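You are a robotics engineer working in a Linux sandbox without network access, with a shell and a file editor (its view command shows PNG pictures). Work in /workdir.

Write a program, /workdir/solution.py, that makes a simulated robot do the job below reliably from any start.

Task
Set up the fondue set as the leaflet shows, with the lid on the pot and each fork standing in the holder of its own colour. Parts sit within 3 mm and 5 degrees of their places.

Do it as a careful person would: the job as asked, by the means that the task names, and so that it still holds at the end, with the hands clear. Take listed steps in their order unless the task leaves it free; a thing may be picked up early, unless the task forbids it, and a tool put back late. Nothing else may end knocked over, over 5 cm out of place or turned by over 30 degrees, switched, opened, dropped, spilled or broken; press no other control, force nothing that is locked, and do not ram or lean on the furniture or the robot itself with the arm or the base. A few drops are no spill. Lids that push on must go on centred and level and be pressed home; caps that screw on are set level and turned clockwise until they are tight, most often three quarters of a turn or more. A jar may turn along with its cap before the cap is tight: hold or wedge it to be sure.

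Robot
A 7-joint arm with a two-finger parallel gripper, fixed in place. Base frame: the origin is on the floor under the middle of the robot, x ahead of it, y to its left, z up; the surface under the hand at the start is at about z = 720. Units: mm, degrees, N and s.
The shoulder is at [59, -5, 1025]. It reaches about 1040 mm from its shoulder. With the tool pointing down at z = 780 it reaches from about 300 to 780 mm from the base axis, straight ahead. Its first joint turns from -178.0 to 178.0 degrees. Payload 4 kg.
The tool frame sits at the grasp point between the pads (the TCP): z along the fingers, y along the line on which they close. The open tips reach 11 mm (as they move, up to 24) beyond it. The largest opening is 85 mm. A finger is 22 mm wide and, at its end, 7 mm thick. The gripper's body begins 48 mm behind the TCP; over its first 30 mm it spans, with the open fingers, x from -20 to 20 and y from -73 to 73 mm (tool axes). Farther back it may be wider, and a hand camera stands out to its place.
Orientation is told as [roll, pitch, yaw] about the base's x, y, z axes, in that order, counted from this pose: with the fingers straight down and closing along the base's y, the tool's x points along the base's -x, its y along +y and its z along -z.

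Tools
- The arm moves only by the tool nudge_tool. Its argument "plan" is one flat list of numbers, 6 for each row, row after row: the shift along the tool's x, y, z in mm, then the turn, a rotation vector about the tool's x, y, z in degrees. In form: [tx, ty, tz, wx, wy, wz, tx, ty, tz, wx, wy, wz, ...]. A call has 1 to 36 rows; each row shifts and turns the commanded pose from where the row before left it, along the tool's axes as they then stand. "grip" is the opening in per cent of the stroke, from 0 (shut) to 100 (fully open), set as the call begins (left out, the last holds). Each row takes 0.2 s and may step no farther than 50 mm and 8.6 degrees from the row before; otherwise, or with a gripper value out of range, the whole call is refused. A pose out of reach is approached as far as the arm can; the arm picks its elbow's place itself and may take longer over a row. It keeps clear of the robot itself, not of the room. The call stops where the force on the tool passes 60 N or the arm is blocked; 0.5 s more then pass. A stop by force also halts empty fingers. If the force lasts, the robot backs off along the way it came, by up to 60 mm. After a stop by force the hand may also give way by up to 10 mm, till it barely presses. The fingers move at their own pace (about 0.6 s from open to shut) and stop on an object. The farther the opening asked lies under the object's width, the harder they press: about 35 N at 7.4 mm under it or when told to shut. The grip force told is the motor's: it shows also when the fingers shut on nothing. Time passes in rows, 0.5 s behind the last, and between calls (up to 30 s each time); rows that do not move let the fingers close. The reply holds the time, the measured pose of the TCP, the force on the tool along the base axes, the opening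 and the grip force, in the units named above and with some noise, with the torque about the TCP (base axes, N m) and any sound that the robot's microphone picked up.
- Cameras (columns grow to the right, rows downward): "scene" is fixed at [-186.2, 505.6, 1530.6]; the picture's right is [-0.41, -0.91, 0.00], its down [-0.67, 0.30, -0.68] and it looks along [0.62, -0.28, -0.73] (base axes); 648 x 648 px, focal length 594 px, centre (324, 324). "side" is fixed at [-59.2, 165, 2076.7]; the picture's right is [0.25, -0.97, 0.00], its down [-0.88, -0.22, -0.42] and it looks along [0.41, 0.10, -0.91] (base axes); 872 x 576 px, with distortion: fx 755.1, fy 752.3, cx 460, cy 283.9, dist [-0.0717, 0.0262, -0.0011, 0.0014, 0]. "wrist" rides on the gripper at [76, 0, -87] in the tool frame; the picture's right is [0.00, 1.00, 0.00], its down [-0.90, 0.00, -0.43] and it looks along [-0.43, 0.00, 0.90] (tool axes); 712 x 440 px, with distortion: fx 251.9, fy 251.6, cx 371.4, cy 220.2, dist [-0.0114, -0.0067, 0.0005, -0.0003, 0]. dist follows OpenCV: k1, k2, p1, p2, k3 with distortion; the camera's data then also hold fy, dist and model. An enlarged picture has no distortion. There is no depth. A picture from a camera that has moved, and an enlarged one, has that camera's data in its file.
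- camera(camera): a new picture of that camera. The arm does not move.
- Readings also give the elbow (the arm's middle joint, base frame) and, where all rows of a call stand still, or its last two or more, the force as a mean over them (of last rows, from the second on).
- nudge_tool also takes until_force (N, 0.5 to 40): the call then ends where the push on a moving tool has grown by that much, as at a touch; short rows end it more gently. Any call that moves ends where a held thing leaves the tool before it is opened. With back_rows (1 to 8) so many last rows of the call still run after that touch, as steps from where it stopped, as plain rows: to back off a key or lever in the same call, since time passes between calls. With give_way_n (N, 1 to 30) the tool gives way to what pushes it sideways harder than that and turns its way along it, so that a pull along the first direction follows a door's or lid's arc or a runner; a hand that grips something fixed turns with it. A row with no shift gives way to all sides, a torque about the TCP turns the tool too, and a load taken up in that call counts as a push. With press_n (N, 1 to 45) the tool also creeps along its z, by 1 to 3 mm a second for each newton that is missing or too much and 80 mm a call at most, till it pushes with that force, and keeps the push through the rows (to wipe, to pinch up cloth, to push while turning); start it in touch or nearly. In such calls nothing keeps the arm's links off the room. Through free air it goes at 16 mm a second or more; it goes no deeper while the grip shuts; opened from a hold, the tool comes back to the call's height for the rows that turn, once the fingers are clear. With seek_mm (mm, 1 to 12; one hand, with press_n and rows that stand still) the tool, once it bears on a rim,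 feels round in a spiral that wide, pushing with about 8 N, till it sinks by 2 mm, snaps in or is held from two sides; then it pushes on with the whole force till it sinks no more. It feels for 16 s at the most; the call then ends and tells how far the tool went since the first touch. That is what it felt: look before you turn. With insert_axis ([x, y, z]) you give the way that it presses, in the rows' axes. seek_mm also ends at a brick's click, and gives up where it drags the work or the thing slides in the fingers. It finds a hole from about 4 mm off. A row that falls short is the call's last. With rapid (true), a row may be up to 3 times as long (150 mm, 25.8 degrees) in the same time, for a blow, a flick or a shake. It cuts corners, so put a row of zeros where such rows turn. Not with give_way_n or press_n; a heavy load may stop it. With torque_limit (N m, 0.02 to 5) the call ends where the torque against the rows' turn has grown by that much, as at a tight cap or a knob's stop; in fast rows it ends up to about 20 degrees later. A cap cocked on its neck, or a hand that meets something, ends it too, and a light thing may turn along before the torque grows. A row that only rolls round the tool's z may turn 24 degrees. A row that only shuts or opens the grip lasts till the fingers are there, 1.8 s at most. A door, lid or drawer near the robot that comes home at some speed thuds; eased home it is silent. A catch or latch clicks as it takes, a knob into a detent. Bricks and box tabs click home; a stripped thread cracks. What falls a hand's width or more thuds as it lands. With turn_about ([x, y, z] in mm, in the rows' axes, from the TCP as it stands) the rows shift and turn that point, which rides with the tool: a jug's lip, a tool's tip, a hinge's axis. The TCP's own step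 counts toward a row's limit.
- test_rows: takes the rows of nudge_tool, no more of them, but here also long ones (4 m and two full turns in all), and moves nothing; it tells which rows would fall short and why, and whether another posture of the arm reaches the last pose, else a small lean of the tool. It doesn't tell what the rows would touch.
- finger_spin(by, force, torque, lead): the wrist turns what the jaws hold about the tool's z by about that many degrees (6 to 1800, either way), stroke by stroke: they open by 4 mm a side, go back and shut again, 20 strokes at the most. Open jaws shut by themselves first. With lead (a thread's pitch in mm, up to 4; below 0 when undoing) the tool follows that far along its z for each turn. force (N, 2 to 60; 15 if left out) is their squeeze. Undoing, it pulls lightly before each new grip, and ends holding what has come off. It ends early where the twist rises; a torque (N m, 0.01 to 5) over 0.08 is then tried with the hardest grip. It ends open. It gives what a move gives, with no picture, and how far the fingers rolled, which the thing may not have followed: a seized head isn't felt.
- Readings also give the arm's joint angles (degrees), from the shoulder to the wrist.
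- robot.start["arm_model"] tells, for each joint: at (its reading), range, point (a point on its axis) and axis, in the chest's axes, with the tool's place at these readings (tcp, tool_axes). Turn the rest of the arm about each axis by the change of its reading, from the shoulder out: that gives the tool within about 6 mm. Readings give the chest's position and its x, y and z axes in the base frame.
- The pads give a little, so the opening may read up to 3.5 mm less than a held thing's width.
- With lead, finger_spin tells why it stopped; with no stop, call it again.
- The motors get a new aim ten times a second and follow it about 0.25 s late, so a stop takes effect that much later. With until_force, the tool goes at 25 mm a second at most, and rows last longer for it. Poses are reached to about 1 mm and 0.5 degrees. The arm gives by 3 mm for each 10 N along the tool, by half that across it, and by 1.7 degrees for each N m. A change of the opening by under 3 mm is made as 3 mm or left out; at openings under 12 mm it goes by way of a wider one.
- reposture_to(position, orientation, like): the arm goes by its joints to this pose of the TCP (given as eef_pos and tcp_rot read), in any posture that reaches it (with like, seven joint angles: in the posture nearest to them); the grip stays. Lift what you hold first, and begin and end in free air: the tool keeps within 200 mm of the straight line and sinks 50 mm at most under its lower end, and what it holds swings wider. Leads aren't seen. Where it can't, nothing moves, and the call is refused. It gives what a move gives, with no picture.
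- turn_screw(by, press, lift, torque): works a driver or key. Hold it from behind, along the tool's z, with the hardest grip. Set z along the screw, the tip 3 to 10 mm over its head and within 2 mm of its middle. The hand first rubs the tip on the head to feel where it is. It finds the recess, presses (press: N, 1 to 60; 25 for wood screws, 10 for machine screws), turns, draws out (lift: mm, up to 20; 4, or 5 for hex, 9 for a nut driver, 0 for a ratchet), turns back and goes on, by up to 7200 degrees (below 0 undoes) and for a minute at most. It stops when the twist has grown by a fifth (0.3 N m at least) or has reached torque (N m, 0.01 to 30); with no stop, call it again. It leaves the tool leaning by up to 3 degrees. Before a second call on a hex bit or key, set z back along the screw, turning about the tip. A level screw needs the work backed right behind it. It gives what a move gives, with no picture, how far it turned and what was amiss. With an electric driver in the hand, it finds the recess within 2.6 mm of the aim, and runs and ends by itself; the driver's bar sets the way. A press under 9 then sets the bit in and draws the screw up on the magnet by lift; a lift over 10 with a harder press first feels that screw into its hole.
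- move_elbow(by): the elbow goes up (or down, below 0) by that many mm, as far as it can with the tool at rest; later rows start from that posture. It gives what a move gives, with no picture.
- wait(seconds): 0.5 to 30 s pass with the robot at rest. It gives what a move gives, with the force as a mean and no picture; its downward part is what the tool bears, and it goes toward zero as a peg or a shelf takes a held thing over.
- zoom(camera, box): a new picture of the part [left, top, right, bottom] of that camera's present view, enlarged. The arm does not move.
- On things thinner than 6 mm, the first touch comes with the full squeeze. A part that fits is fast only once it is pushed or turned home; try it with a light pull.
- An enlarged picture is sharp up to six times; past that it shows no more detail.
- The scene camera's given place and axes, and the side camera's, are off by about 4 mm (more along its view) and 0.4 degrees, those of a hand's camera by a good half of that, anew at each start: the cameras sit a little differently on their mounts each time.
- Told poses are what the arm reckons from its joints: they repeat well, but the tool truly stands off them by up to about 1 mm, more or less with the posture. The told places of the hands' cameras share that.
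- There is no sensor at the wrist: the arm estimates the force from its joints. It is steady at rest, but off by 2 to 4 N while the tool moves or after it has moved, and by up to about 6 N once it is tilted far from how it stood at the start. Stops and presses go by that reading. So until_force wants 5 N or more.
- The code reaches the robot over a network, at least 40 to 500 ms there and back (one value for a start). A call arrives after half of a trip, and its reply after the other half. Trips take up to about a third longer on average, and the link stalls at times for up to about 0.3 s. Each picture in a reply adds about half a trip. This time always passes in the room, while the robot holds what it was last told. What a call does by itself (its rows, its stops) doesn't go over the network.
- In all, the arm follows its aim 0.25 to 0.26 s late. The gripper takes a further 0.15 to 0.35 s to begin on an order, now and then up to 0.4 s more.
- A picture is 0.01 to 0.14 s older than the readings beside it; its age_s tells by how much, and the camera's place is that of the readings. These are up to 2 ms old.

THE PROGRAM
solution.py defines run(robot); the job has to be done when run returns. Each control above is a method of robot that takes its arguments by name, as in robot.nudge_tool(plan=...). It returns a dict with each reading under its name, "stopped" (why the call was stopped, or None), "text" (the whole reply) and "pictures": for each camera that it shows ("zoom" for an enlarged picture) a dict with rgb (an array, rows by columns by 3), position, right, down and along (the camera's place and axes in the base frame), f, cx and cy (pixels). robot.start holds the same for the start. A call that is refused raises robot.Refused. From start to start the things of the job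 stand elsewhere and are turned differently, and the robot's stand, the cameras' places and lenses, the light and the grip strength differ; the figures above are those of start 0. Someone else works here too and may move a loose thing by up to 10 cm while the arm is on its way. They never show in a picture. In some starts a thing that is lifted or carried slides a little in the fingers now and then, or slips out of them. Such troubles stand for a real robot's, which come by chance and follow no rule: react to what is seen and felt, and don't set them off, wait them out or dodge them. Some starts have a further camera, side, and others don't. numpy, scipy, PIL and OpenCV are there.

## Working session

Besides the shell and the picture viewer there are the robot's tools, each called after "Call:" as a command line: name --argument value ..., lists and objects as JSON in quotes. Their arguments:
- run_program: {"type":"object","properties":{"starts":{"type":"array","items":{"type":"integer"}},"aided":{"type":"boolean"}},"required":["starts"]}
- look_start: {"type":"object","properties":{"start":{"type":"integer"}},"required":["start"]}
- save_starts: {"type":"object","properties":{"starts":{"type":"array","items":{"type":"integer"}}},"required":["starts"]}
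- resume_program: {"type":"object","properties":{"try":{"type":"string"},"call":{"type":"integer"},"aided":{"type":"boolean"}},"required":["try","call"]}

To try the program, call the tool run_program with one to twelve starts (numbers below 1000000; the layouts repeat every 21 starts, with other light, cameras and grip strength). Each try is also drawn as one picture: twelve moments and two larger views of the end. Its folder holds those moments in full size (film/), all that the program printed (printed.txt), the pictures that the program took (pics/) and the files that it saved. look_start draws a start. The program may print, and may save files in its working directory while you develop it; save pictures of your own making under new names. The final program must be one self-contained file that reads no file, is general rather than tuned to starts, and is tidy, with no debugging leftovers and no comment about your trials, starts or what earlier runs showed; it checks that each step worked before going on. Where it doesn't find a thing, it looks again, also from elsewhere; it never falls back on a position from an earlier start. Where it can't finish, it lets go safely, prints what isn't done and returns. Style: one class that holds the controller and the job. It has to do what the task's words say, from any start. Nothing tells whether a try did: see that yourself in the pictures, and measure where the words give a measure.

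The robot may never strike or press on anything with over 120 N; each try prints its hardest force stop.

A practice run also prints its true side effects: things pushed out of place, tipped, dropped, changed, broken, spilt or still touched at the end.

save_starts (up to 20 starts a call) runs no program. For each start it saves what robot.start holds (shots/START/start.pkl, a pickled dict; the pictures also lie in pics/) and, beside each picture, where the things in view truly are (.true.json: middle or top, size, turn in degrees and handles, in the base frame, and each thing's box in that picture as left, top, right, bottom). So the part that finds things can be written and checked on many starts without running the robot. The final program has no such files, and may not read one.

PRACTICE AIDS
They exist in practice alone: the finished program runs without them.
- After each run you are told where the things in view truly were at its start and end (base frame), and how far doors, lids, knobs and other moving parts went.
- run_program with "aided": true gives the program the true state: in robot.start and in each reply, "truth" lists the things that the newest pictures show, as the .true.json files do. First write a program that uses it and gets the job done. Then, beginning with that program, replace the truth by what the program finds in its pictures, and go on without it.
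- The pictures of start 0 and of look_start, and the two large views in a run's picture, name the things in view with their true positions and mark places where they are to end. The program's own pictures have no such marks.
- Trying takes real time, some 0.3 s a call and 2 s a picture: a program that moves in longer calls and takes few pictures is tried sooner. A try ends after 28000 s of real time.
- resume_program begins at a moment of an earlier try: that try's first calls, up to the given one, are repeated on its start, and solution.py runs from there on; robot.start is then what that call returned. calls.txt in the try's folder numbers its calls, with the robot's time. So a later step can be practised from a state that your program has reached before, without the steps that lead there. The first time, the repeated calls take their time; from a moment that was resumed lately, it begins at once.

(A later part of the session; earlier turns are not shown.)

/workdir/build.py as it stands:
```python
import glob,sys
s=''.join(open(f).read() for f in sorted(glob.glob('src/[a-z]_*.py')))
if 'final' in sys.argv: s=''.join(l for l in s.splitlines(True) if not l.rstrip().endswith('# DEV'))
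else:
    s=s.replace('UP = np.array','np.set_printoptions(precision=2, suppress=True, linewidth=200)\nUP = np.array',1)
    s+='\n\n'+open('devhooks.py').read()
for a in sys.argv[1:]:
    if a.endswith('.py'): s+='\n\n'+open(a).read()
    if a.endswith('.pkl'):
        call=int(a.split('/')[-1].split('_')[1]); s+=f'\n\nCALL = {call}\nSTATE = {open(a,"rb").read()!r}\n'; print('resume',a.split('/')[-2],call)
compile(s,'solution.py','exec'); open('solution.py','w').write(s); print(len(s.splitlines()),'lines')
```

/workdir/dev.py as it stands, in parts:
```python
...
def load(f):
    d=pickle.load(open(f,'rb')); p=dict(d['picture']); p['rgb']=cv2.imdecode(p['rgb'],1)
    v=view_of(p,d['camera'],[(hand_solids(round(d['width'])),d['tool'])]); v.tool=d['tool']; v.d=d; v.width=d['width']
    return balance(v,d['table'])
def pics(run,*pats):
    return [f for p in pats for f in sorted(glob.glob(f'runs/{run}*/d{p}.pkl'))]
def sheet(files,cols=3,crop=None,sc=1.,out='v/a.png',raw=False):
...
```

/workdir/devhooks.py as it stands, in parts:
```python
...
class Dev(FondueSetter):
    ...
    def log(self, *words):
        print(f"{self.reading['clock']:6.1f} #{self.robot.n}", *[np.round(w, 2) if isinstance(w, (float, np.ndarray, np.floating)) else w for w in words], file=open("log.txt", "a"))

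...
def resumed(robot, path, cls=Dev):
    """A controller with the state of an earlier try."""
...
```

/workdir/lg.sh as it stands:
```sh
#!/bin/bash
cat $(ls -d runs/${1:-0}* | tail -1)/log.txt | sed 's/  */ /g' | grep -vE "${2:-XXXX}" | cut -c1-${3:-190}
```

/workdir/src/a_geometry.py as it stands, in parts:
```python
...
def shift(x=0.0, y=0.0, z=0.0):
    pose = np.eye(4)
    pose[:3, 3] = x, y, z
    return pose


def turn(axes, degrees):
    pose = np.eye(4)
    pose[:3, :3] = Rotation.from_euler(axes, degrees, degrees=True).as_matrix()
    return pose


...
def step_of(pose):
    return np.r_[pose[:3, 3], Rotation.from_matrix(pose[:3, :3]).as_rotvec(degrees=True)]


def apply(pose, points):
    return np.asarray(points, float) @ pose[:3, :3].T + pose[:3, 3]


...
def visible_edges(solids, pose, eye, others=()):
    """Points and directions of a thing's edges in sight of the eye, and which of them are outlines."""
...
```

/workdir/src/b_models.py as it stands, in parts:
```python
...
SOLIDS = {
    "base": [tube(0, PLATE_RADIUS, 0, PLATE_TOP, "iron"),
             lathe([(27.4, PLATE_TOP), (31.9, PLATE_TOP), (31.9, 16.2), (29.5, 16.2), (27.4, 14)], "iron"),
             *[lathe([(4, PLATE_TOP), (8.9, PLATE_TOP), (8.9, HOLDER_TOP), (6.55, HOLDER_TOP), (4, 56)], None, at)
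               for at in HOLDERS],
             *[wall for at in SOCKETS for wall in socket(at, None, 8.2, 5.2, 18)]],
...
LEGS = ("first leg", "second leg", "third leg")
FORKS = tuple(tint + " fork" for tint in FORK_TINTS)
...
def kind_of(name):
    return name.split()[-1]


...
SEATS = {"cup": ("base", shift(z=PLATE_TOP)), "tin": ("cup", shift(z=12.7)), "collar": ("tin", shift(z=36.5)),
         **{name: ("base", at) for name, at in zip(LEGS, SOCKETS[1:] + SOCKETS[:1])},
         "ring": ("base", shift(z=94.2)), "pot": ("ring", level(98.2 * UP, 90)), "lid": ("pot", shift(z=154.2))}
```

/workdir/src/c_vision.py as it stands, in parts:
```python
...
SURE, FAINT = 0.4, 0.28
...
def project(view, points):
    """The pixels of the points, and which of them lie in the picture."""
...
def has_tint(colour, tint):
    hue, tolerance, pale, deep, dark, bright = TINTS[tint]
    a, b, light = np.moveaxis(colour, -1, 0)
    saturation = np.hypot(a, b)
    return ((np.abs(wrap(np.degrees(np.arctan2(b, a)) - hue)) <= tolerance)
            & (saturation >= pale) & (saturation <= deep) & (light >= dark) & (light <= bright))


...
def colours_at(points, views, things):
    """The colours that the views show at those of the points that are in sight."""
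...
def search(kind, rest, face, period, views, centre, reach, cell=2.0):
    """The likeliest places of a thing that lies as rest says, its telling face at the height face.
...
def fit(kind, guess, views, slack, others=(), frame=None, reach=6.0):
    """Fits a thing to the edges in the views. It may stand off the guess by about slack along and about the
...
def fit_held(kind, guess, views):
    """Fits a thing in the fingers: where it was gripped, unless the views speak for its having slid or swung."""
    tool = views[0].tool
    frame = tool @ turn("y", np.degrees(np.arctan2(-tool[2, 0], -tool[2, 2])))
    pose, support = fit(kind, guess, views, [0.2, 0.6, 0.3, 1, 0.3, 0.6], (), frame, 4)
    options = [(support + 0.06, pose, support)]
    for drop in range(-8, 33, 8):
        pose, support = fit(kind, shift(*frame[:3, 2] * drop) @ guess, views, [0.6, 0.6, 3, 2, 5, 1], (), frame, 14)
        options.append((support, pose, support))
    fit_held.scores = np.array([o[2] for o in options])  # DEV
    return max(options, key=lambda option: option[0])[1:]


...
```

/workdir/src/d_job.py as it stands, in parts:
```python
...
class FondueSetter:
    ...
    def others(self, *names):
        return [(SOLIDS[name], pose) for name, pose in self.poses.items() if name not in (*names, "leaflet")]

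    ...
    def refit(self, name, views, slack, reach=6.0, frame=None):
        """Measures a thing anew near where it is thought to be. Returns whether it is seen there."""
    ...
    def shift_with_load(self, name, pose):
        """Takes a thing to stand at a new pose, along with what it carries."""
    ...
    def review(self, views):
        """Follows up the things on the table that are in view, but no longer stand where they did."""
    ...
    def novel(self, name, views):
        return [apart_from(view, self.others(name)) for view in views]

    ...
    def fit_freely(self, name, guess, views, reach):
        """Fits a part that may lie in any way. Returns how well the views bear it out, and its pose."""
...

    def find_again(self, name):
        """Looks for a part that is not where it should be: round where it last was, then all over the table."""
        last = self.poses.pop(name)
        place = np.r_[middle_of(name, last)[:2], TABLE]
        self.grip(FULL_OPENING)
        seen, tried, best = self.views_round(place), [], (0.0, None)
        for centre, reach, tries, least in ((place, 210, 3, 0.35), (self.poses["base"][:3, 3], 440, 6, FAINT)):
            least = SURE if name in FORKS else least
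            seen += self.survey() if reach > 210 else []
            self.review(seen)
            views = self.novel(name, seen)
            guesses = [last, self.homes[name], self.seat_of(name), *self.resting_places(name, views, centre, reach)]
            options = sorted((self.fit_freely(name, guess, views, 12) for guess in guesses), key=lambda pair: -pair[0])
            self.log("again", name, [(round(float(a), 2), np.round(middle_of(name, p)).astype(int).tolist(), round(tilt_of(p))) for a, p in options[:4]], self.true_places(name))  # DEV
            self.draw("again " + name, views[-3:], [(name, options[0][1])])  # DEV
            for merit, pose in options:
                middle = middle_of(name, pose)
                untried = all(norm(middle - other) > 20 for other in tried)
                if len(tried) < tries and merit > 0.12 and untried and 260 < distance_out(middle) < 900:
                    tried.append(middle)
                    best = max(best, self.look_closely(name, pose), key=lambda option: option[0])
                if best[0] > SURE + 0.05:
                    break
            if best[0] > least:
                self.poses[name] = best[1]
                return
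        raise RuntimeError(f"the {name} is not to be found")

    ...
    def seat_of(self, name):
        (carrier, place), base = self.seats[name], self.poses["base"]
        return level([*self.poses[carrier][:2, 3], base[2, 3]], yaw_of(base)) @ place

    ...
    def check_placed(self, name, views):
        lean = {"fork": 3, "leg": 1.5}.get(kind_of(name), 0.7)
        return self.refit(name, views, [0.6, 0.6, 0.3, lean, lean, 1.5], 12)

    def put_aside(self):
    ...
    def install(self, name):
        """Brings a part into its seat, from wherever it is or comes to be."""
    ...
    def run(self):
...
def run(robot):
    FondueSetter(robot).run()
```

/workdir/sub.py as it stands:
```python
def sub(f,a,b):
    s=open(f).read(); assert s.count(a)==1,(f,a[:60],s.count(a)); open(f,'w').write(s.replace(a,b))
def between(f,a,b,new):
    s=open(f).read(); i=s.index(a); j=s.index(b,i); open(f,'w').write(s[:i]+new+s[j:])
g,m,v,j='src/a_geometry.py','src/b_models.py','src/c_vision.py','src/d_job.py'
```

```bash
cd /workdir && sed -n 58,75p runs/027_start37/log.txt | cut -c1-220; python3 -c "
from dev import *
sheet(pics('027_start37','037*','040*','042*','046*'),2)
"; for k in cup tin collar leg ring pot lid fork; do echo $k $(cat runs/02[2367]_*/log.txt | grep -A1 -B1 "support" | grep -B1 -E " (placed|LOST|UNSEATED) " | grep -E "fit .*$k " | awk '{print $NF}' | sort -n | head -12 | tr '\n' ' '); done
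```

```text
 187.1 #93   fit tin [-0.43  0.03  0.56  0.09  0.34 -0.  ] support 0.77
 187.1 #93 placed tin [-0.55  0.11  0.97 -0.02  0.49  0.38] TRUE-mine [-0.9 -1.4 -0.6] tilt 0/0.5
 187.1 #93 grasp collar twist -6.21 lean 0.02 bend 27.76 width 53 cost 0.0
 193.6 #96   fit collar [ 1.56 -2.33  0.04  0.01  0.02 -0.11] support 0.7
 193.6 #96    TRUE-mine [-1.4 -0.1 -0.6] tilt 0/0.0
 199.6 #99   gripped 54.7 [-0.49 -0.05  0.6  -0.19  0.1   0.15] [-2.0, 0.6, -0.2] 37.2
 200.9 #101   hold firm [ 0.23 -0.33 -0.2  -0.16 -0.37 -0.15] foot [ 0.08 -0.26 -0.19] [0.69 0.7  0.7  0.69 0.69 0.12 0.12] 54.7
 200.9 #101    TRUE-mine [-1.  -0.1 -0.4] in tool [-1.   0.2  0.4] tilt 0/0.4
 200.9 #101 lower collar twist -0.7 lean 0.5 bend 38.16
 200.9 #101    way collar 40 100
 208.0 #105   hold SLID [ 0.9  -0.23 -0.97 -0.14  0.73 -3.76] foot [ 1.19 -0.22 -0.98] [0.28 0.36 0.36 0.33 0.17 0.17 0.19] 54.5
 208.0 #105    TRUE-mine [-0.7 -1.  -0. ] in tool [-1.1  0.6  0. ] tilt 0/0.1
 208.0 #106   fit base [ 0.35 -0.16 -0.26 -0.03 -0.02 -0.15] support 0.7
 214.0 #108    STOP stopped in row 9: the force on the tool changed by as much as was aske [477.7, 244.8, 779.0] [-0.7, 1.8, 2.5] 54.5
 214.0 #108   lowered [-0.98 -0.03  0.92 -0.07 -0.14 -0.1 ] [-0.7, 1.8, 2.5] [-0.35, -0.23, 0.06] -12.0
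 216.7 #111   fit collar [-0.03  0.46 -0.09 -0.04  0.18  3.62] support 0.34
 216.7 #111 LOST collar [477.6 244.5 823.7]
 227.6 #118 again collar [(0.24, [477, 246, 767], 1), (0.23, [477, 246, 767], 1), (0.13, [476, 246, 766], 0), (0.12, [470, 249, 756], 8)] [([477.0, 245.0, 765.0], 0)]
cup 0.56 0.58 0.59 0.59 0.59 0.59 0.6 0.6 0.61 0.61 0.61 0.62
tin 0.01 0.73 0.73 0.74 0.74 0.74 0.75 0.75 0.76 0.76 0.77 0.77
collar 0.34 0.7 0.71 0.71 0.72 0.73 0.73 0.73 0.73 0.73 0.73 0.73
leg 0.36 0.42 0.51 0.53 0.58 0.59 0.59 0.6 0.6 0.6 0.6 0.6
ring 0.02 0.58 0.59 0.62 0.62 0.64 0.64 0.64 0.64 0.65 0.65 0.65
pot 0.58 0.59 0.6 0.61 0.61 0.62 0.64 0.64 0.65 0.65 0.67 0.67
lid 0.62 0.64 0.64 0.66 0.67 0.68 0.68 0.68 0.69 0.69 0.69 0.69
fork 0.1 0.14 0.2 0.25 0.66 0.68 0.7 0.7 0.7 0.7 0.71 0.71
```

View /workdir/v/a.png

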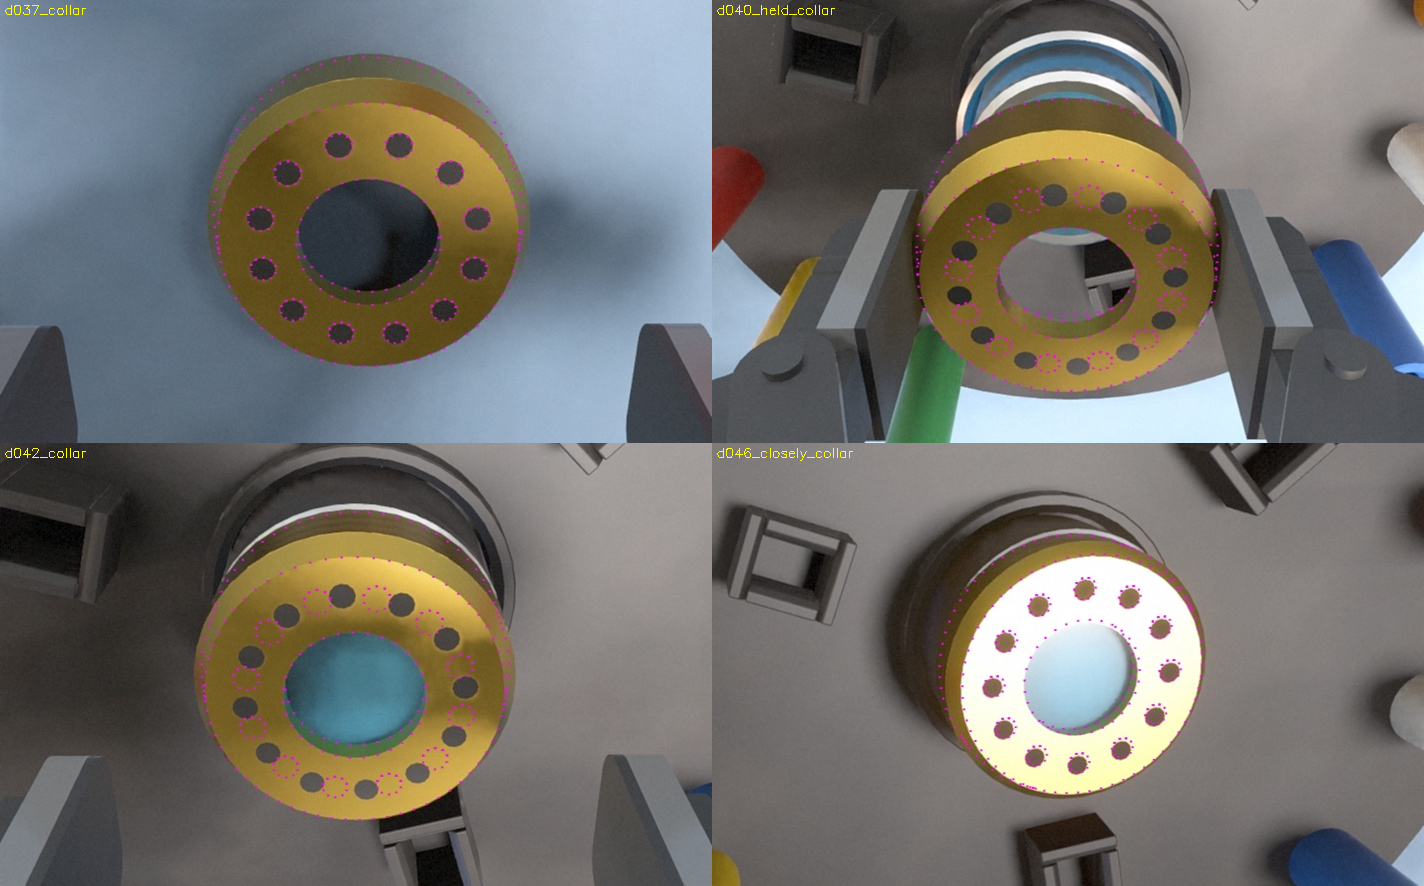

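```bash
cd /workdir && python3 -c "
from dev import *
fs=pics('027_start37','04[3-8]*')
sheet(fs,3,sc=.7)
for f in fs+pics('027_start37','037*','042*'):
    v=load(f); name,pose=v.d['items'][0]
    pts=apply(pose,SOLIDS['collar'][0].skin)
    c=colours_at(pts,[v],[(SOLIDS['collar'],pose)])
    print(f[-26:],len(c),has_tint(c,'brass').mean().round(2),'hue',np.percentile(np.degrees(np.arctan2(c[:,1],c[:,0])),[10,50,90]),'sat',np.percentile(np.hypot(c[:,0],c[:,1]),[10,50,90]),'light',np.percentile(c[:,2],[10,50,90]), fit('collar',pose,[v],[1,1,1,1,1,5])[1].round(2))
"; grep -h SLID runs/0[12]*/log.txt | wc -l; for d in runs/02*; do grep -B12 SLID $d/log.txt | grep -E "SLID|grasp " | grep -B1 SLID | grep -v '^--' | sed 's/  */ /g' | awk '/grasp/{n=$4" "$5} /SLID/{print n, $0}' | cut -c1-130; done | head -60
```

```text
rt37/d043_again_collar.pkl 466 0.79 hue [-99.37 -82.68 -65.12] sat [0.24 0.61 0.95] light [-1.59 -0.37  0.23] 0.78
rt37/d044_again_collar.pkl 481 0.78 hue [-100.94  -81.11  -75.33] sat [0.2  0.58 0.9 ] light [-1.12 -0.33  0.27] 0.81
rt37/d045_again_collar.pkl 462 0.9 hue [-82.63 -76.84 -70.39] sat [0.37 0.8  1.05] light [-1.62 -1.08 -0.93] 0.75
37/d046_closely_collar.pkl 456 0.57 hue [-115.29  -75.27  151.96] sat [0.04 0.41 1.04] light [-1.41 -0.66  0.4 ] 0.81
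37/d047_closely_collar.pkl 439 0.71 hue [-108.13  -79.62  -70.57] sat [0.12 0.64 1.  ] light [-1.48 -0.44  0.28] 0.8
37/d048_closely_collar.pkl 461 0.87 hue [-85.74 -77.85 -67.5 ] sat [0.34 0.73 1.09] light [-1.2  -0.73 -0.55] 0.77
27_start37/d037_collar.pkl 439 0.69 hue [-109.69  -79.3   -68.38] sat [0.13 0.6  1.2 ] light [-1.14 -0.68 -0.28] 0.73
27_start37/d042_collar.pkl 437 0.87 hue [-83.61 -77.09 -65.33] sat [0.35 0.77 1.11] light [-1.33 -0.99 -0.55] 0.39
85
first leg  313.6 #140 hold SLID [ 3.94 -0.29 -0.27 -0.51 -2.6 -0.07] foot [0.25 0.4 0.86] [0.55 0.69 0.7 0.55 0.53 0.32 0.36] 10.0
first leg  321.9 #144 hold SLID [-0.31 -0.51 5.01 -0.64 -0.36 -0.24] foot [-0.81 0.29 5.17] [0.53 0.45 0.68 0.68 0.5 0.4 0.37] 10.
tin twist  151.2 #63 hold SLID [ 0.66 -0.04 4.43 -0.1 0.25 -0. ] foot [0.87 0.04 4.42] [0.27 0.74 0.74 0.74 0.74 0.49 0.32] 44.0
collar twist  185.0 #81 hold SLID [ 4.04 -0.03 3.32 -0.04 -2.87 -0.06] foot [ 2.81 -0.01 3.33] [0.16 0.72 0.71 0.7 0.69 0.18 0.16]
third leg  457.6 #208 hold SLID [ 2.58 0. 14.75 -0.2 5.17 0.41] foot [ 9.66 0.5 11.99] [0.38 0.41 0.46 0.58 0.59 0.57 0.39] 10.0
third leg  470.5 #214 hold SLID [ 5.24 -0.27 16.71 2.22 -1.25 0.3 ] foot [ 3.5 -3.23 17.22] [0.09 0.22 0.12 0.28 0.25 0.21 0.16] 0
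orange fork  991.7 #439 hold SLID [ 6.19 -1.04 33.07 1.92 10.81 -0.08] foot [34.67 -6.11 30.26] [0.01 0.13 0.02 0.02 0.01 0.01 0.1
yellow fork 1116.3 #496 hold SLID [ 0.11 0.05 -13.35 1.27 -2.39 0.01] foot [ -6.25 -3.33 -13.56] [0.1 0.24 0.22 0.22 0.17 0.24 0.2
second leg  351.9 #168 hold SLID [ 0.39 0.38 -0.84 1.37 -0.88 0.14] foot [-0.92 -1.77 -1.52] [0.56 0.6 0.63 0.62 0.34 0.35 0.36] 9
second leg  486.6 #223 hold SLID [ 1.24 1.27 -0.95 1. -0.8 7.83] foot [ 3.05 -6.71 -2. ] [0.2 0.78 0.74 0.44 0.38 0.3 0.23] 17.2
second leg  495.4 #227 hold SLID [ 0.51 1.55 -1.37 1.65 1.38 8.12] foot [ 2.7 -6.8 -0.39] [0.18 0.77 0.79 0.74 0.35 0.25 0.22] 17.
third leg  580.4 #272 hold SLID [ 1.38 -0.06 -4.98 0.11 -16.82 0.04] foot [-16.62 -0.2 -15.75] [0.37 0.4 0.52 0.45 0.36 0.16 0. ] 
blue fork  970.5 #458 hold SLID [ -6.47 2.76 30.83 -4.56 -11.56 -0.2 ] foot [-37.07 14.89 27.24] [0.08 0.12 0.15 0.12 0.13 0.1 0.1
white fork 1041.0 #489 hold SLID [ -2.78 0.04 17.59 0.73 -10.49 0.03] foot [-30.36 -1.89 14.93] [0.06 0.12 0.1 0.12 0.17 0.16 0.15
orange fork 1177.8 #557 hold SLID [-0.18 -0.16 -4.6 0.85 2.32 0. ] foot [ 5.99 -2.42 -4.72] [0.09 0.18 0.11 0.07 0.1 0.08 0.09] 0.
yellow fork 1323.0 #629 hold SLID [ 5.24 -1.14 32.8 1.48 9.17 -0.06] foot [29.56 -5.07 30.67] [0. 0.04 0. 0. 0. 0. 0.12] 0.0
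yellow fork 1380.6 #654 hold SLID [ 1.61 1.01 11.84 -3.22 8.69 -0.43] foot [3.52 1.14 0.26] [0.01 0.01 0.01 0.08 0.06 0.08 0.07] 2
first leg  379.3 #151 hold SLID [ 0.75 0.28 0.15 -1.61 -0.68 6.1 ] foot [ 2.03 -5.6 -0.16] [0.19 0.78 0.79 0.79 0.38 0.26 0.23] 17
first leg  390.7 #155 hold SLID [ 0.66 1.44 0.24 1.67 -0.72 7.3 ] foot [ 2.31 -6.04 -0.88] [0.22 0.74 0.69 0.68 0.33 0.26 0.23] 17
first leg  447.4 #178 hold SLID [ 5.03 -0.45 -5.19 -0.17 0.91 -0.16] foot [ 6.08 -0.18 -4.82] [0.22 0.39 0.39 0.36 0.22 0.25 0.25]
first leg  460.2 #186 hold SLID [ 6.06 -0.45 -7.05 0.21 0.5 -0.17] foot [ 6.63 -0.64 -6.9 ] [0.22 0.35 0.32 0.26 0.29 0.28 0.21] 1
first leg  526.2 #212 hold SLID [ 0.03 -0.12 6.32 -0.54 4.55 0.3 ] foot [6.65 0.74 5.16] [0.39 0.46 0.54 0.55 0.41 0.43 0.41] 10.0
first leg  532.4 #216 hold SLID [ 0.17 -0.15 5.52 -0.53 1.39 0.07] foot [2.2 0.64 5.22] [0.37 0.48 0.65 0.64 0.64 0.52 0.52] 10.0
first leg  546.5 #224 hold SLID [-0.34 -0.1 5.87 -0.16 2.38 -0.12] foot [3.14 0.11 5.33] [0.38 0.43 0.64 0.62 0.64 0.41 0.5 ] 10.0
first leg  560.4 #232 hold SLID [ 0.07 -0.1 5.24 -0.01 2.75 -0.08] foot [ 4.08 -0.1 4.61] [0.38 0.44 0.59 0.59 0.46 0.48 0.49] 10.
cup twist  108.9 #42 hold SLID [ 0.15 0.3 -0.67 -0.15 2.02 -0.02] foot [ 1.33 0.39 -0.8 ] [0.47 0.52 0.52 0.53 0.53 0.13 0.11] 53.
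tin twist  152.0 #60 hold SLID [ 1.01 -0.11 -0.26 0.25 -2.05 0.07] foot [-0.75 -0.34 -0.76] [0.77 0.84 0.84 0.83 0.83 0.48 0.34] 4
first leg  383.0 #150 hold SLID [ 0.91 -0.16 0.27 -2.69 0.22 6.47] foot [ 2.42 -6.3 1.11] [0.24 0.76 0.77 0.77 0.37 0.26 0.24] 17.
first leg  394.7 #154 hold SLID [ 1.02 -0.52 0.29 -3.56 -0.09 6.12] foot [ 2.37 -6.19 0.99] [0.17 0.73 0.73 0.73 0.32 0.26 0.23] 1
collar twist  167.1 #82 hold SLID [ 2.78 0.12 3.03 0.02 -2.58 -0.26] foot [1.65 0.11 3.06] [0.19 0.74 0.73 0.73 0.72 0.17 0.17] 53
ring twist  284.2 #150 hold SLID [-0.01 1.92 1.62 4.71 0.36 -0.67] foot [ 0.93 -0.32 6.97] [0.37 0.37 0.68 0.68 0.32 0.24 0.2 ] 32
ring twist  396.2 #219 hold SLID [ 0.2 1.56 2.53 4.06 -0.18 0.17] foot [-0.07 -0.3 7.16] [0.35 0.36 0.7 0.7 0.7 0.33 0.16] 31.9
cup twist  109.5 #46 hold SLID [-0.17 0.22 -0.45 -0.03 2.12 -0.04] foot [ 1.06 0.23 -0.58] [0.49 0.56 0.56 0.56 0.2 0.22 0.19] 54.
second leg  227.1 #117 hold SLID [ 0.54 0.12 -1.5 -0.1 -2.5 -0.09] foot [-3.11 0.26 -1.08] [0.47 0.58 0.58 0.58 0.44 0.34 0.31] 9.
first leg  302.0 #163 hold SLID [ 0.62 -0.66 0.76 1.01 -0.21 -6.32] foot [2.03 5.56 0.78] [0.18 0.8 0.8 0.81 0.32 0.26 0.23] 17.2
first leg  311.3 #167 hold SLID [ 0.39 -1.72 -0.58 -1.88 1.39 -7.33] foot [2.37 5.93 0.36] [0.17 0.81 0.81 0.44 0.37 0.26 0.24] 17
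first leg  320.6 #174 hold SLID [-0.17 -1.74 -0.34 -2.25 3.37 -7.19] foot [2.14 5.85 2.5 ] [0.16 0.81 0.81 0.8 0.42 0.26 0.24] 17.
first leg  329.8 #181 hold SLID [-0.72 -1.77 -0.03 -2.53 5.42 -7.04] foot [2. 5.75 4.78] [0.15 0.8 0.8 0.75 0.38 0.36 0.24] 17.2
cup twist  151.3 #68 hold SLID [ 0.46 0.26 -1.86 0.13 0.8 -0.08] foot [ 0.93 0.18 -1.9 ] [0.46 0.53 0.53 0.52 0.52 0.18 0.18] 53.6
first leg  303.7 #145 hold SLID [-0.2 0.94 2.28 2.21 -1.61 -0.44] foot [-1.63 -1.26 3.11] [0.73 0.76 0.76 0.82 0.12 0.15 0.15] 14.
third leg  470.8 #227 hold SLID [-3.6 -0.22 26.85 -0.29 4.12 1.04] foot [ 1.21 -0.34 28.67] [0.31 0.4 0.49 0.49 0.49 0.51 0.5 ] 10
third leg  482.2 #234 hold SLID [-1.11 0.11 12. -0.01 0.44 0.05] foot [-0.6 0.1 12.21] [0.45 0.45 0.52 0.53 0.5 0.48 0.43] 10.0
third leg  268.3 #136 hold SLID [ 1.6 -0.11 4.85 -0.11 -3.1 -0.03] foot [-2.87 0.03 6.14] [0.44 0.43 0.61 0.6 0.6 0.44 0.34] 10.1
collar twist  208.0 #105 hold SLID [ 0.9 -0.23 -0.97 -0.14 0.73 -3.76] foot [ 1.19 -0.22 -0.98] [0.28 0.36 0.36 0.33 0.17 0.17 0.1
first leg  183.2 #100 hold SLID [-1.14 0.15 0.47 0.34 -1.55 -0.24] foot [-3.41 -0.4 0.78] [0.48 0.62 0.62 0.63 0.36 0.36 0.35] 10.
third leg  274.9 #142 hold SLID [-0.3 0.29 -0.81 -0.04 -1.44 -0.03] foot [-2.34 0.33 -0.17] [0.5 0.61 0.61 0.61 0.44 0.34 0.31] 9.
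third leg  273.1 #133 hold SLID [-1.14 -0.45 0.54 -0.25 -0.6 0.86] foot [-2.02 0.09 0.66] [0.57 0.6 0.57 0.63 0.48 0.47 0.43] 10.0
third leg  238.8 #133 hold SLID [-0.43 -0.26 -0.46 -0.34 -2.78 0.37] foot [-3.71 0.32 0.82] [0.47 0.59 0.59 0.59 0.44 0.44 0.44] 1
third leg  247.7 #137 hold SLID [ 0.85 -0.29 -1.48 -0.34 -3.96 0.08] foot [-3.83 0.14 0.3 ] [0.44 0.6 0.6 0.6 0.49 0.35 0.28] 10.1
collar twist  165.7 #83 hold SLID [ 1.15 -0.83 -1.7 -0.34 1.59 -0.22] foot [ 1.85 -0.68 -1.69] [0.71 0.78 0.78 0.78 0.2 0.19 0.22]
first leg  197.1 #101 hold SLID [-0.11 -0.77 -1.86 0.53 2.43 0.53] foot [ 3.61 -1.96 -0.16] [0.54 0.66 0.66 0.66 0.48 0.45 0.44] 1
ring twist  398.6 #201 hold SLID [-0.28 0.47 1.66 2.66 -0.03 -0.99] foot [ 0.84 -0.74 4.71] [0.35 0.7 0.7 0.7 0.7 0.4 0.15] 32.0
pot twist  437.4 #220 hold SLID [-2.56 -0.7 4.19 -1.06 -0.99 2.37] foot [-0.89 0.37 5.38] [0.44 0.62 0.63 0.63 0.63 0.41 0.16] 4.0
```

View /workdir/v/a.png

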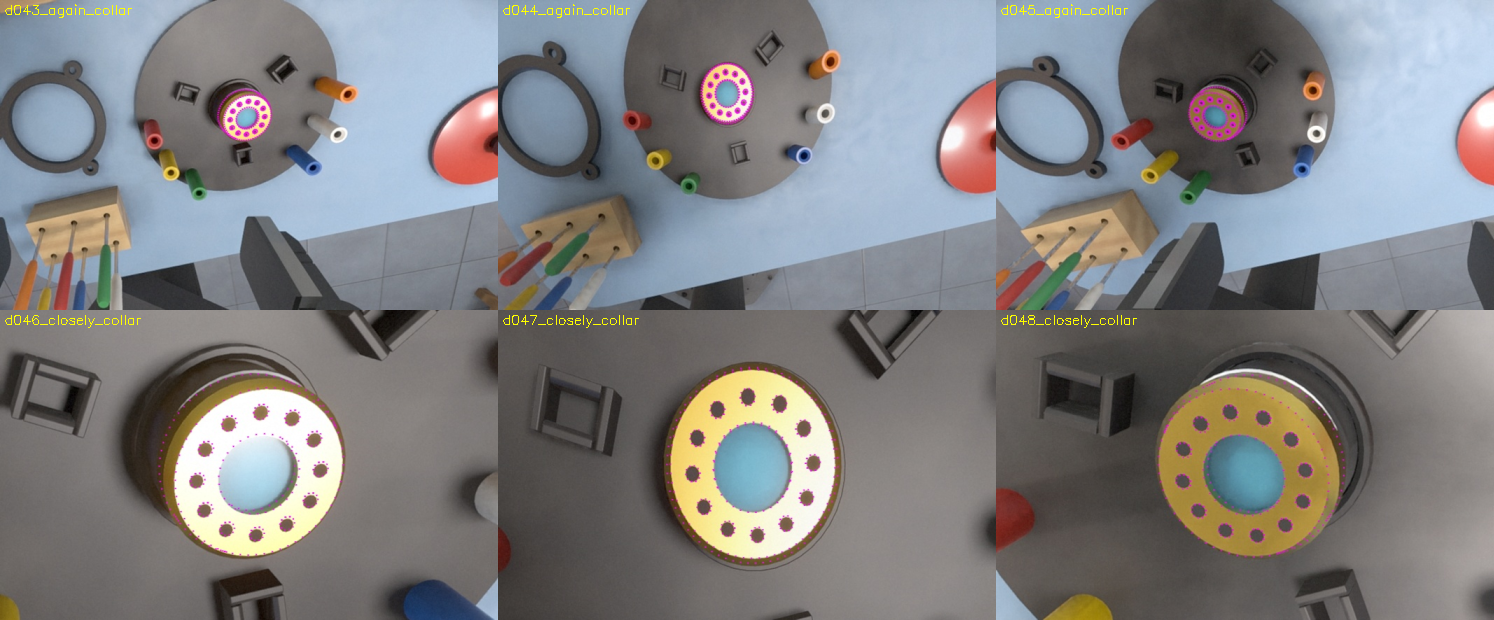

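```bash
cd /workdir && cat > t24.py <<'E'
from dev import *
import re
from multiprocessing import Pool
exec(''.join(l for l in open('src/d_job.py') if not l.rstrip().endswith('# DEV')))
def mk(poses):
    J=FondueSetter.__new__(FondueSetter); J.poses=dict(poses); J.seats=dict(SEATS); J.done=[]; return J
vs=[load(f) for f in pics('027_start37','04[6-8]*')]
J=mk(vs[0].d['poses']); p=J.poses.pop('collar')
print('masked',J.fit_freely('collar',p,J.novel('collar',vs),4)[0],'plain',J.fit_freely('collar',p,vs,4)[0])
def one(run):
    fs=sorted(glob.glob(run+'/d*.pkl')); out={}
    # pictures of the base taken while a part is held over it show that part's seat empty
    for a,b in zip(fs,fs[1:]):
        if b.endswith('_base.pkl') and '_held_' in a:
            name=a.split('_held_')[1][:-4].replace('_',' ')
            if name not in SEATS: continue
            v=load(b); J=mk(v.d['poses']); J.poses.pop(name)
            prev=[f for f in fs if f<b and re.search(r'd\d+_(cup|tin|collar|\w+_leg|ring|pot|lid)\.pkl',f) and not re.search('held|again|closely',f) and not f.endswith(name.replace(' ','_')+'.pkl')]
            views=[load(f) for f in prev[-1:]] if name!='cup' else [load(f) for f in pics(run[5:],'00[2-4]_calib')]
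            if name in LEGS+('ring',): views=[load(f) for f in fs if f<b and f.endswith('_base.pkl')][-1:]
            out[name]=round(float(J.fit_freely(name,J.seat_of(name),views,12)[0]),2)
    return run,out
with Pool(8) as P:
    for r in P.map(one,sorted(glob.glob('runs/027_*'))): print(r)
E
OMP_NUM_THREADS=1 python3 t24.py
```

```text
masked 0.2521628980138818 plain 0.6883499551215653
('runs/027_start36', {'cup': 0.37, 'tin': 0.09, 'collar': 0.14, 'first leg': 0.24, 'second leg': 0.0, 'third leg': 0.0, 'ring': 0.2, 'pot': 0.05, 'lid': 0.08})
('runs/027_start37', {'cup': 0.33, 'tin': 0.1, 'collar': 0.12})
('runs/027_start38', {'cup': 0.39, 'tin': 0.11, 'collar': 0.15, 'first leg': 0.22, 'second leg': 0.0, 'third leg': 0.0, 'ring': 0.34, 'pot': 0.06, 'lid': 0.06})
('runs/027_start39', {'cup': 0.41, 'tin': 0.09, 'collar': 0.16, 'first leg': 0.13, 'second leg': 0.25, 'third leg': 0.0, 'ring': 0.21, 'pot': 0.06, 'lid': 0.18})
('runs/027_start40', {'cup': 0.36, 'tin': 0.1, 'collar': 0.15, 'first leg': 0.32, 'second leg': 0.0, 'third leg': 0.0, 'ring': 0.23, 'pot': 0.06, 'lid': 0.14})
('runs/027_start45', {'cup': 0.44, 'tin': 0.08, 'collar': 0.16, 'first leg': 0.24, 'second leg': 0.0, 'third leg': 0.0, 'ring': 0.19, 'pot': 0.05, 'lid': 0.04})
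('runs/027_start46', {'cup': 0.41, 'tin': 0.11, 'collar': 0.16, 'first leg': 0.35, 'second leg': 0.0, 'third leg': 0.0, 'ring': 0.06, 'pot': 0.05, 'lid': 0.13})
('runs/027_start47', {'cup': 0.36, 'tin': 0.1, 'collar': 0.16, 'first leg': 0.27, 'second leg': 0.0, 'third leg': 0.0, 'ring': 0.21, 'pot': 0.06, 'lid': 0.17})
('runs/027_start48', {'cup': 0.33, 'tin': 0.1, 'collar': 0.17, 'first leg': 0.27, 'second leg': 0.0, 'third leg': 0.26, 'ring': 0.21, 'pot': 0.06, 'lid': 0.18})
('runs/027_start51', {'cup': 0.29, 'tin': 0.09, 'collar': 0.16, 'first leg': 0.21, 'second leg': 0.0, 'third leg': 0.0, 'ring': 0.07, 'pot': 0.05, 'lid': 0.08})
('runs/027_start52', {'cup': 0.37, 'tin': 0.1, 'collar': 0.16, 'first leg': 0.33, 'second leg': 0.0, 'third leg': 0.0, 'ring': 0.1, 'pot': 0.06, 'lid': 0.06})
('runs/027_start54', {'cup': 0.32, 'tin': 0.09, 'collar': 0.14, 'first leg': 0.27, 'second leg': 0.0, 'third leg': 0.0, 'ring': 0.21, 'pot': 0.06, 'lid': 0.13})
```

```bash
cd /workdir && cat > t24.py <<'E'
from dev import *
import re
from multiprocessing import Pool
exec(''.join(l for l in open('src/d_job.py') if not l.rstrip().endswith('# DEV')))
def mk(poses):
    J=FondueSetter.__new__(FondueSetter); J.poses=dict(poses); J.seats=dict(SEATS); J.done=[]; return J
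def apart(view, things, covers=()):
    heeded, eye = np.ones_like(view.heeded), view.camera[:3, 3]
    for solids, pose in things:
        points, directions, _ = visible_edges(solids, pose, eye, covers)
        ends, inside = project(view, points[:, None] + directions[:, None] * [[-3], [3]])
        breadth = int(2 + 2 * view.focal[0] / norm(pose[:3, 3] - eye))
        cv2.polylines(heeded, list(np.round(ends[inside.any(1)]).astype(np.int32)), False, 0, breadth)
    return SimpleNamespace(**{**vars(view), "heeded": heeded})
def three(J,name,p,views):
    o=J.others(name)
    return [round(float(J.fit_freely(name,p,vv,12)[0]),2) for vv in (J.novel(name,views),[apart(v,o,[*o,(SOLIDS[name],p)]) for v in views],views)]
vs=[load(f) for f in pics('027_start37','04[6-8]*')]
J=mk(vs[0].d['poses']); p=J.poses.pop('collar'); print(three(J,'collar',p,vs))
def one(run):
    fs=sorted(glob.glob(run+'/d*.pkl')); out={}
    for a,b,c in zip(fs,fs[1:],fs[2:]):
        if b.endswith('_base.pkl') and '_held_' in a:
            name=a.split('_held_')[1][:-4].replace('_',' ')
            if not re.search(r'd\d+_'+name.replace(' ','_'),c): continue
            v=load(c); J=mk(v.d['poses']); J.poses.pop(name); p=v.d['items'][0][1]
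            prev=[f for f in fs if f<b and re.search(r'd\d+_(cup|tin|collar|\w+_leg|ring|pot|lid)\.pkl',f) and not re.search('held|again|closely',f) and not f.endswith(name.replace(' ','_')+'.pkl')]
            views=[load(f) for f in prev[-1:]] if name!='cup' else [load(f) for f in pics(run[5:],'00[2-4]_calib')]
            if name in LEGS+('ring',): views=[load(f) for f in fs if f<b and f.endswith('_base.pkl')][-1:]
            out[name]=three(J,name,p,[v])+(three(J,name,p,views) if name in SEATS else [0,0,0])
    return out
with Pool(8) as P: R=P.map(one,sorted(glob.glob('runs/027_*')))
for k in ('cup','tin','collar','leg','ring','pot','lid','fork'):
    a=np.array([r[n] for r in R for n in r if kind_of(n)==k]); print(k,len(a),'there min/med (masked, aware, plain)',a[:,:3].min(0),np.median(a[:,:3],0),'empty max',a[:,3:].max(0))
E
OMP_NUM_THREADS=1 python3 t24.py
```

```text
[0.25, 0.67, 0.69]
cup 12 there min/med (masked, aware, plain) [0.35 0.49 0.59] [0.43 0.55 0.62] empty max [0.17 0.49 0.42]
tin 12 there min/med (masked, aware, plain) [0.37 0.59 0.74] [0.41 0.63 0.78] empty max [0.03 0.05 0.12]
collar 12 there min/med (masked, aware, plain) [0.22 0.69 0.71] [0.27 0.71 0.76] empty max [0.01 0.18 0.16]
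leg 33 there min/med (masked, aware, plain) [0.54 0.53 0.53] [0.75 0.75 0.75] empty max [0.28 0.31 0.33]
ring 11 there min/med (masked, aware, plain) [0.43 0.51 0.59] [0.46 0.55 0.65] empty max [0.1  0.25 0.34]
pot 11 there min/med (masked, aware, plain) [0.29 0.4  0.42] [0.4  0.59 0.61] empty max [0.02 0.06 0.06]
lid 11 there min/med (masked, aware, plain) [0.28 0.53 0.64] [0.35 0.59 0.7 ] empty max [0.05 0.19 0.23]
fork 66 there min/med (masked, aware, plain) [0.29 0.38 0.42] [0.57 0.61 0.77] empty max [0. 0. 0.]
```

```bash
cd /workdir && python3 - <<'E'
from sub import *
sub(j,'''            self.review(seen)
            views = self.novel(name, seen)
''','''            self.review(seen)
            if self.found_on_stack(name, seen):
                return
            views = self.novel(name, seen)
''')
sub(j,'''    def find_again(self, name):
''','''    def found_on_stack(self, name, views):
        """Whether a part that goes on top of another is seen there, where the edges of both run together."""
        merit, pose = self.fit_freely(name, self.seat_of(name), views, 12)
        self.log("  on stack", name, merit)  # DEV
        if self.seats[name][0] != "base" and merit > SURE:
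            self.poses[name] = pose
        return name in self.poses

    def find_again(self, name):
''')
sub(j,'''        lean = {"fork": 3, "leg": 1.5}.get(kind_of(name), 0.7)
        return self.refit(name, views, [0.6, 0.6, 0.3, lean, lean, 1.5], 12)
''','''        lean, spin = {"fork": 3, "leg": 1.5}.get(kind_of(name), 0.7), 8 if name in ("collar", "pot") else 1.5
        return self.refit(name, views, [0.6, 0.6, 0.3, lean, lean, spin], 12)
''')
sub(v,'''    options = [(support + 0.06, pose, support)]
    for drop in range(-8, 33, 8):
        pose, support = fit(kind, shift(*frame[:3, 2] * drop) @ guess, views, [0.6, 0.6, 3, 2, 5, 1], (), frame, 14)
''','''    options, slack = [(support + 0.06, pose, support)], [0.6, 0.6, 3, 2, 5, 8 if kind == "collar" else 1]
    for drop in range(-8, 33, 8):
        pose, support = fit(kind, shift(*frame[:3, 2] * drop) @ guess, views, slack, (), frame, 14)
''')
E
cat > t25.py <<'E'
from dev import *
vs=[load(f) for f in pics('027_start37','039*','040*')]
for v in vs: v.camera,v.hand,v.tool=vs[-1].camera,vs[-1].hand,vs[-1].tool
g=vs[0].d['poses']['collar']; p,s=fit_held('collar',g,vs); print(step_of(inv(g)@p),s,fit_held.scores)
v=load(pics('027_start37','042*')[0]); g=v.d['poses']['collar']; p,s=fit('collar',g,[v],[.6,.6,.3,.7,.7,8],reach=12); print(step_of(inv(g)@p),s)
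for f in sorted(glob.glob('runs/027*/d*[0-9]_pot.pkl')):
    v=load(f); g=v.d['poses']['pot']
    if g[2,3]>800: print([ (np.round(step_of(inv(v.d['items'][0][1])@p)[5],1),round(s,2)) for p,s in (fit('pot',g@turn('z',a),[v],[.6,.6,.3,.7,.7,8],reach=12) for a in (0,6,-9))])
E
python3 t25.py; cat exp/lost.py; python3 build.py exp/lost.py runs/027_start37/state_111_lost_collar.pkl
```

```text
[ 1.2  -0.11  1.21 -0.34 -0.34 -8.92] 0.7173190415168907 [0.28 0.72 0.72 0.71 0.17 0.16 0.18]
[ 0.52  0.28  0.74 -0.17 -0.16 -9.19] 0.7747479434402922
[(np.float64(0.0), np.float64(0.6)), (np.float64(0.0), np.float64(0.6)), (np.float64(0.0), np.float64(0.6))]
[(np.float64(0.0), np.float64(0.64)), (np.float64(0.0), np.float64(0.64)), (np.float64(-0.0), np.float64(0.64))]
[(np.float64(0.0), np.float64(0.68)), (np.float64(0.0), np.float64(0.68)), (np.float64(0.0), np.float64(0.68))]
[(np.float64(0.0), np.float64(0.61)), (np.float64(0.0), np.float64(0.61)), (np.float64(0.0), np.float64(0.61))]
[(np.float64(-0.0), np.float64(0.58)), (np.float64(-0.0), np.float64(0.58)), (np.float64(-0.0), np.float64(0.58))]
[(np.float64(-0.0), np.float64(0.69)), (np.float64(-0.0), np.float64(0.69)), (np.float64(-0.0), np.float64(0.69))]
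[(np.float64(-0.0), np.float64(0.68)), (np.float64(1.2), np.float64(0.69)), (np.float64(1.2), np.float64(0.69))]
[(np.float64(-0.0), np.float64(0.69)), (np.float64(0.0), np.float64(0.69)), (np.float64(-0.0), np.float64(0.69))]
[(np.float64(-0.9), np.float64(0.61)), (np.float64(-0.9), np.float64(0.61)), (np.float64(-0.9), np.float64(0.61))]
[(np.float64(-0.0), np.float64(0.65)), (np.float64(-0.0), np.float64(0.65)), (np.float64(-0.0), np.float64(0.65))]
[(np.float64(0.0), np.float64(0.7)), (np.float64(0.0), np.float64(0.7)), (np.float64(0.0), np.float64(0.7))]
def run(robot):
    j = resumed(robot, STATE)
    name = j.job
    try:
        j.poses[name] = j.tool() @ j.hold
        j.find_again(name)
        j.install(name)
    except RuntimeError as e:
        j.log("STOPPED", e)
resume 027_start37 111
1756 lines
```

Call:
resume_program --try "027_start37" --call 111 --aided true

```text
start 37: the program ran to its end; ended at 255 s after 25 calls; force stops 0; side effects: none; picture: runs/028_start37/film.png
truly, at the start (base frame, mm): fondue stand base middle [479.0, 245.0, 749.0], turned -45.0 degrees; burner cup middle [212.0, 213.0, 734.0], turned -33.0 degrees; fuel tin middle [290.0, 177.0, 738.0], turned 21.0 degrees; flame collar middle [496.0, 22.0, 728.0], turned -18.0 degrees; bowed leg middle [444.0, 571.0, 781.0], turned 42.0 degrees; bowed leg middle [479.0, 532.0, 781.0], turned 42.0 degrees; bowed leg middle [513.0, 494.0, 781.0], turned 42.0 degrees; pot ring middle [342.0, 413.0, 725.0], turned -23.0 degrees; fondue pot middle [790.0, 67.0, 751.0], turned -19.0 degrees; pot lid middle [607.0, -59.0, 740.0], turned -35.0 degrees; red fondue fork middle [254.0, 338.0, 808.0], turned -45.0 degrees; yellow fondue fork middle [192.0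, 338.0, 808.0], turned -45.0 degrees; green fondue fork middle [284.0, 308.0, 808.0], turned -45.0 degrees; blue fondue fork middle [222.0, 307.0, 808.0], turned -45.0 degrees; white fondue fork middle [253.0, 277.0, 808.0], turned -45.0 degrees; orange fondue fork middle [223.0, 369.0, 808.0], turned -45.0 degrees
truly, at the end (base frame, mm): fondue stand base middle [479.0, 245.0, 749.0], turned -45.0 degrees; burner cup middle [478.0, 246.0, 743.0], turned -164.0 degrees; fuel tin middle [479.0, 245.0, 751.0], turned 5.0 degrees; flame collar middle [478.0, 244.0, 765.0], turned 47.0 degrees; bowed leg middle [444.0, 571.0, 781.0], turned 42.0 degrees; bowed leg middle [479.0, 532.0, 781.0], turned 42.0 degrees; bowed leg middle [513.0, 494.0, 781.0], turned 42.0 degrees; pot ring middle [342.0, 413.0, 725.0], turned -23.0 degrees; fondue pot middle [790.0, 67.0, 751.0], turned -19.0 degrees; pot lid middle [607.0, -59.0, 740.0], turned -35.0 degrees; red fondue fork middle [254.0, 338.0, 808.0], turned -45.0 degrees; yellow fondue fork middle [192.0, 338.0, 808.0], turned -45.0 degrees; green fondue fork middle [284.0, 308.0, 808.0], turned -45.0 degrees; blue fondue fork middle [222.0, 307.0, 808.0], turned -45.0 degrees; white fondue fork middle [253.0, 277.0, 808.0], turned -45.0 degrees; orange fondue fork middle [223.0, 369.0, 808.0], turned -45.0 degrees
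```

```bash
cd /workdir && ./lg.sh 028; ls exp; ls runs/027_start38/state*; cat > exp/moved.py <<'E'
def run(robot):
    j = resumed(robot, STATE)
    name = j.job
    thing = {"cup": "base", "tin": "base", "leg": "rack", "fork": "block"}[kind_of(name)]
    j.shift_with_load(thing, shift(45, -50, 0) @ j.poses[thing] @ turn("z", 14))
    try:
        j.install(name)
        nxt = {"cup": "tin", "tin": "collar", "first leg": "second leg"}.get(name) or [f for f in FORKS if f not in j.done][0]
        j.install(nxt)
    except RuntimeError as e:
        j.log("STOPPED", e)
E
python3 build.py exp/moved.py $(ls runs/027_start38/state*try_tin.pkl | head -1)
```

```text
 228.6 #120 on stack collar 0.73
 228.6 #120 grasp collar twist -25.06 lean 0.75 bend 40.29 width 53 cost 0.0
 233.9 #123 fit collar [ 1.92 1.62 -0.01 0.13 -0.06 -0.1 ] support 0.76
 233.9 #123 TRUE-mine [-1.8 -0.6 -1.3] tilt 0/0.6
 239.7 #126 gripped 53.1 [ 0.34 0.47 0.76 -0.3 -0.11 -0.06] [0.9, 0.8, 0.4] 37.9
 241.0 #128 hold firm [ 0.09 -0.2 0.24 0.31 0.21 0.12] foot [ 0.17 -0.32 0.24] [0.72 0.73 0.73 0.73 0.21 0.21 0.24] 53.1
 241.0 #128 TRUE-mine [-1.4 -0.6 -0.3] in tool [-1.5 0.4 0.4] tilt 0/0.4
 241.0 #128 lower collar twist 14.44 lean 0.45 bend 39.48
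 241.0 #128 way collar 40 0
 244.2 #129 STOP stopped in row 9: the held thing left the tool; the commanded pose is [478.9, 246.3, 825.3] [-0.1, -0.8, -1.4] 33.1
 244.2 #129 LOST collar [478.9 246.3 825.3]
 255.1 #136 on stack collar 0.71
 255.1 #136 placed collar [-0.83 -1.5 1.51 -0.55 0.82 2.13] TRUE-mine [ 0.6 -1.6 -1.2] tilt 0/1.0
drops.py
forkpose.npy
lay.py
legpose.npy
lost.py
p.py
runs/027_start38/state_105_try_second_leg.pkl
runs/027_start38/state_123_try_third_leg.pkl
runs/027_start38/state_141_try_ring.pkl
runs/027_start38/state_159_try_pot.pkl
runs/027_start38/state_176_try_lid.pkl
runs/027_start38/state_195_try_green_fork.pkl
runs/027_start38/state_212_try_white_fork.pkl
runs/027_start38/state_229_try_red_fork.pkl
runs/027_start38/state_247_try_blue_fork.pkl
runs/027_start38/state_265_try_orange_fork.pkl
runs/027_start38/state_283_try_yellow_fork.pkl
runs/027_start38/state_35_try_cup.pkl
runs/027_start38/state_52_try_tin.pkl
runs/027_start38/state_69_try_collar.pkl
runs/027_start38/state_86_try_first_leg.pkl
resume 027_start38 52
1758 lines
```

Call:
resume_program --try "027_start38" --call 52 --aided true

```text
start 38: the program ran to its end; ended at 207 s after 47 calls; force stops 0; side effects: none; picture: runs/029_start38/film.png
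truly, at the start (base frame, mm): fondue stand base middle [549.0, 245.0, 749.0], turned -45.0 degrees; burner cup middle [360.0, 202.0, 734.0], turned 36.0 degrees; fuel tin middle [435.0, 98.0, 738.0], turned -37.0 degrees; flame collar middle [524.0, 39.0, 728.0], turned 131.0 degrees; bowed leg middle [524.0, 537.0, 781.0], turned 40.0 degrees; bowed leg middle [557.0, 497.0, 781.0], turned 40.0 degrees; bowed leg middle [591.0, 458.0, 781.0], turned 40.0 degrees; pot ring middle [415.0, 411.0, 725.0], turned -28.0 degrees; fondue pot middle [829.0, 79.0, 751.0], turned -48.0 degrees; pot lid middle [656.0, -13.0, 740.0], turned 41.0 degrees; red fondue fork middle [285.0, 335.0, 808.0], turned -38.0 degrees; yellow fondue fork middle [224.0, 326.0, 808.0], turned -38.0 degrees; green fondue fork middle [319.0, 308.0, 808.0], turned -38.0 degrees; blue fondue fork middle [258.0, 300.0, 808.0], turned -38.0 degrees; white fondue fork middle [292.0, 274.0, 808.0], turned -38.0 degrees; orange fondue fork middle [251.0, 361.0, 808.0], turned -38.0 degrees
truly, at the end (base frame, mm): fondue stand base middle [549.0, 245.0, 749.0], turned -45.0 degrees; burner cup middle [550.0, 246.0, 743.0], turned 66.0 degrees; fuel tin middle [550.0, 246.0, 751.0], turned -53.0 degrees; flame collar middle [550.0, 246.0, 765.0], turned 165.0 degrees; bowed leg middle [524.0, 537.0, 781.0], turned 40.0 degrees; bowed leg middle [557.0, 497.0, 781.0], turned 40.0 degrees; bowed leg middle [591.0, 458.0, 781.0], turned 40.0 degrees; pot ring middle [415.0, 411.0, 725.0], turned -28.0 degrees; fondue pot middle [829.0, 79.0, 751.0], turned -48.0 degrees; pot lid middle [656.0, -13.0, 740.0], turned 41.0 degrees; red fondue fork middle [285.0, 335.0, 808.0], turned -38.0 degrees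; yellow fondue fork middle [224.0, 326.0, 808.0], turned -38.0 degrees; green fondue fork middle [319.0, 308.0, 808.0], turned -38.0 degrees; blue fondue fork middle [258.0, 300.0, 808.0], turned -38.0 degrees; white fondue fork middle [292.0, 274.0, 808.0], turned -38.0 degrees; orange fondue fork middle [251.0, 361.0, 808.0], turned -38.0 degrees
```

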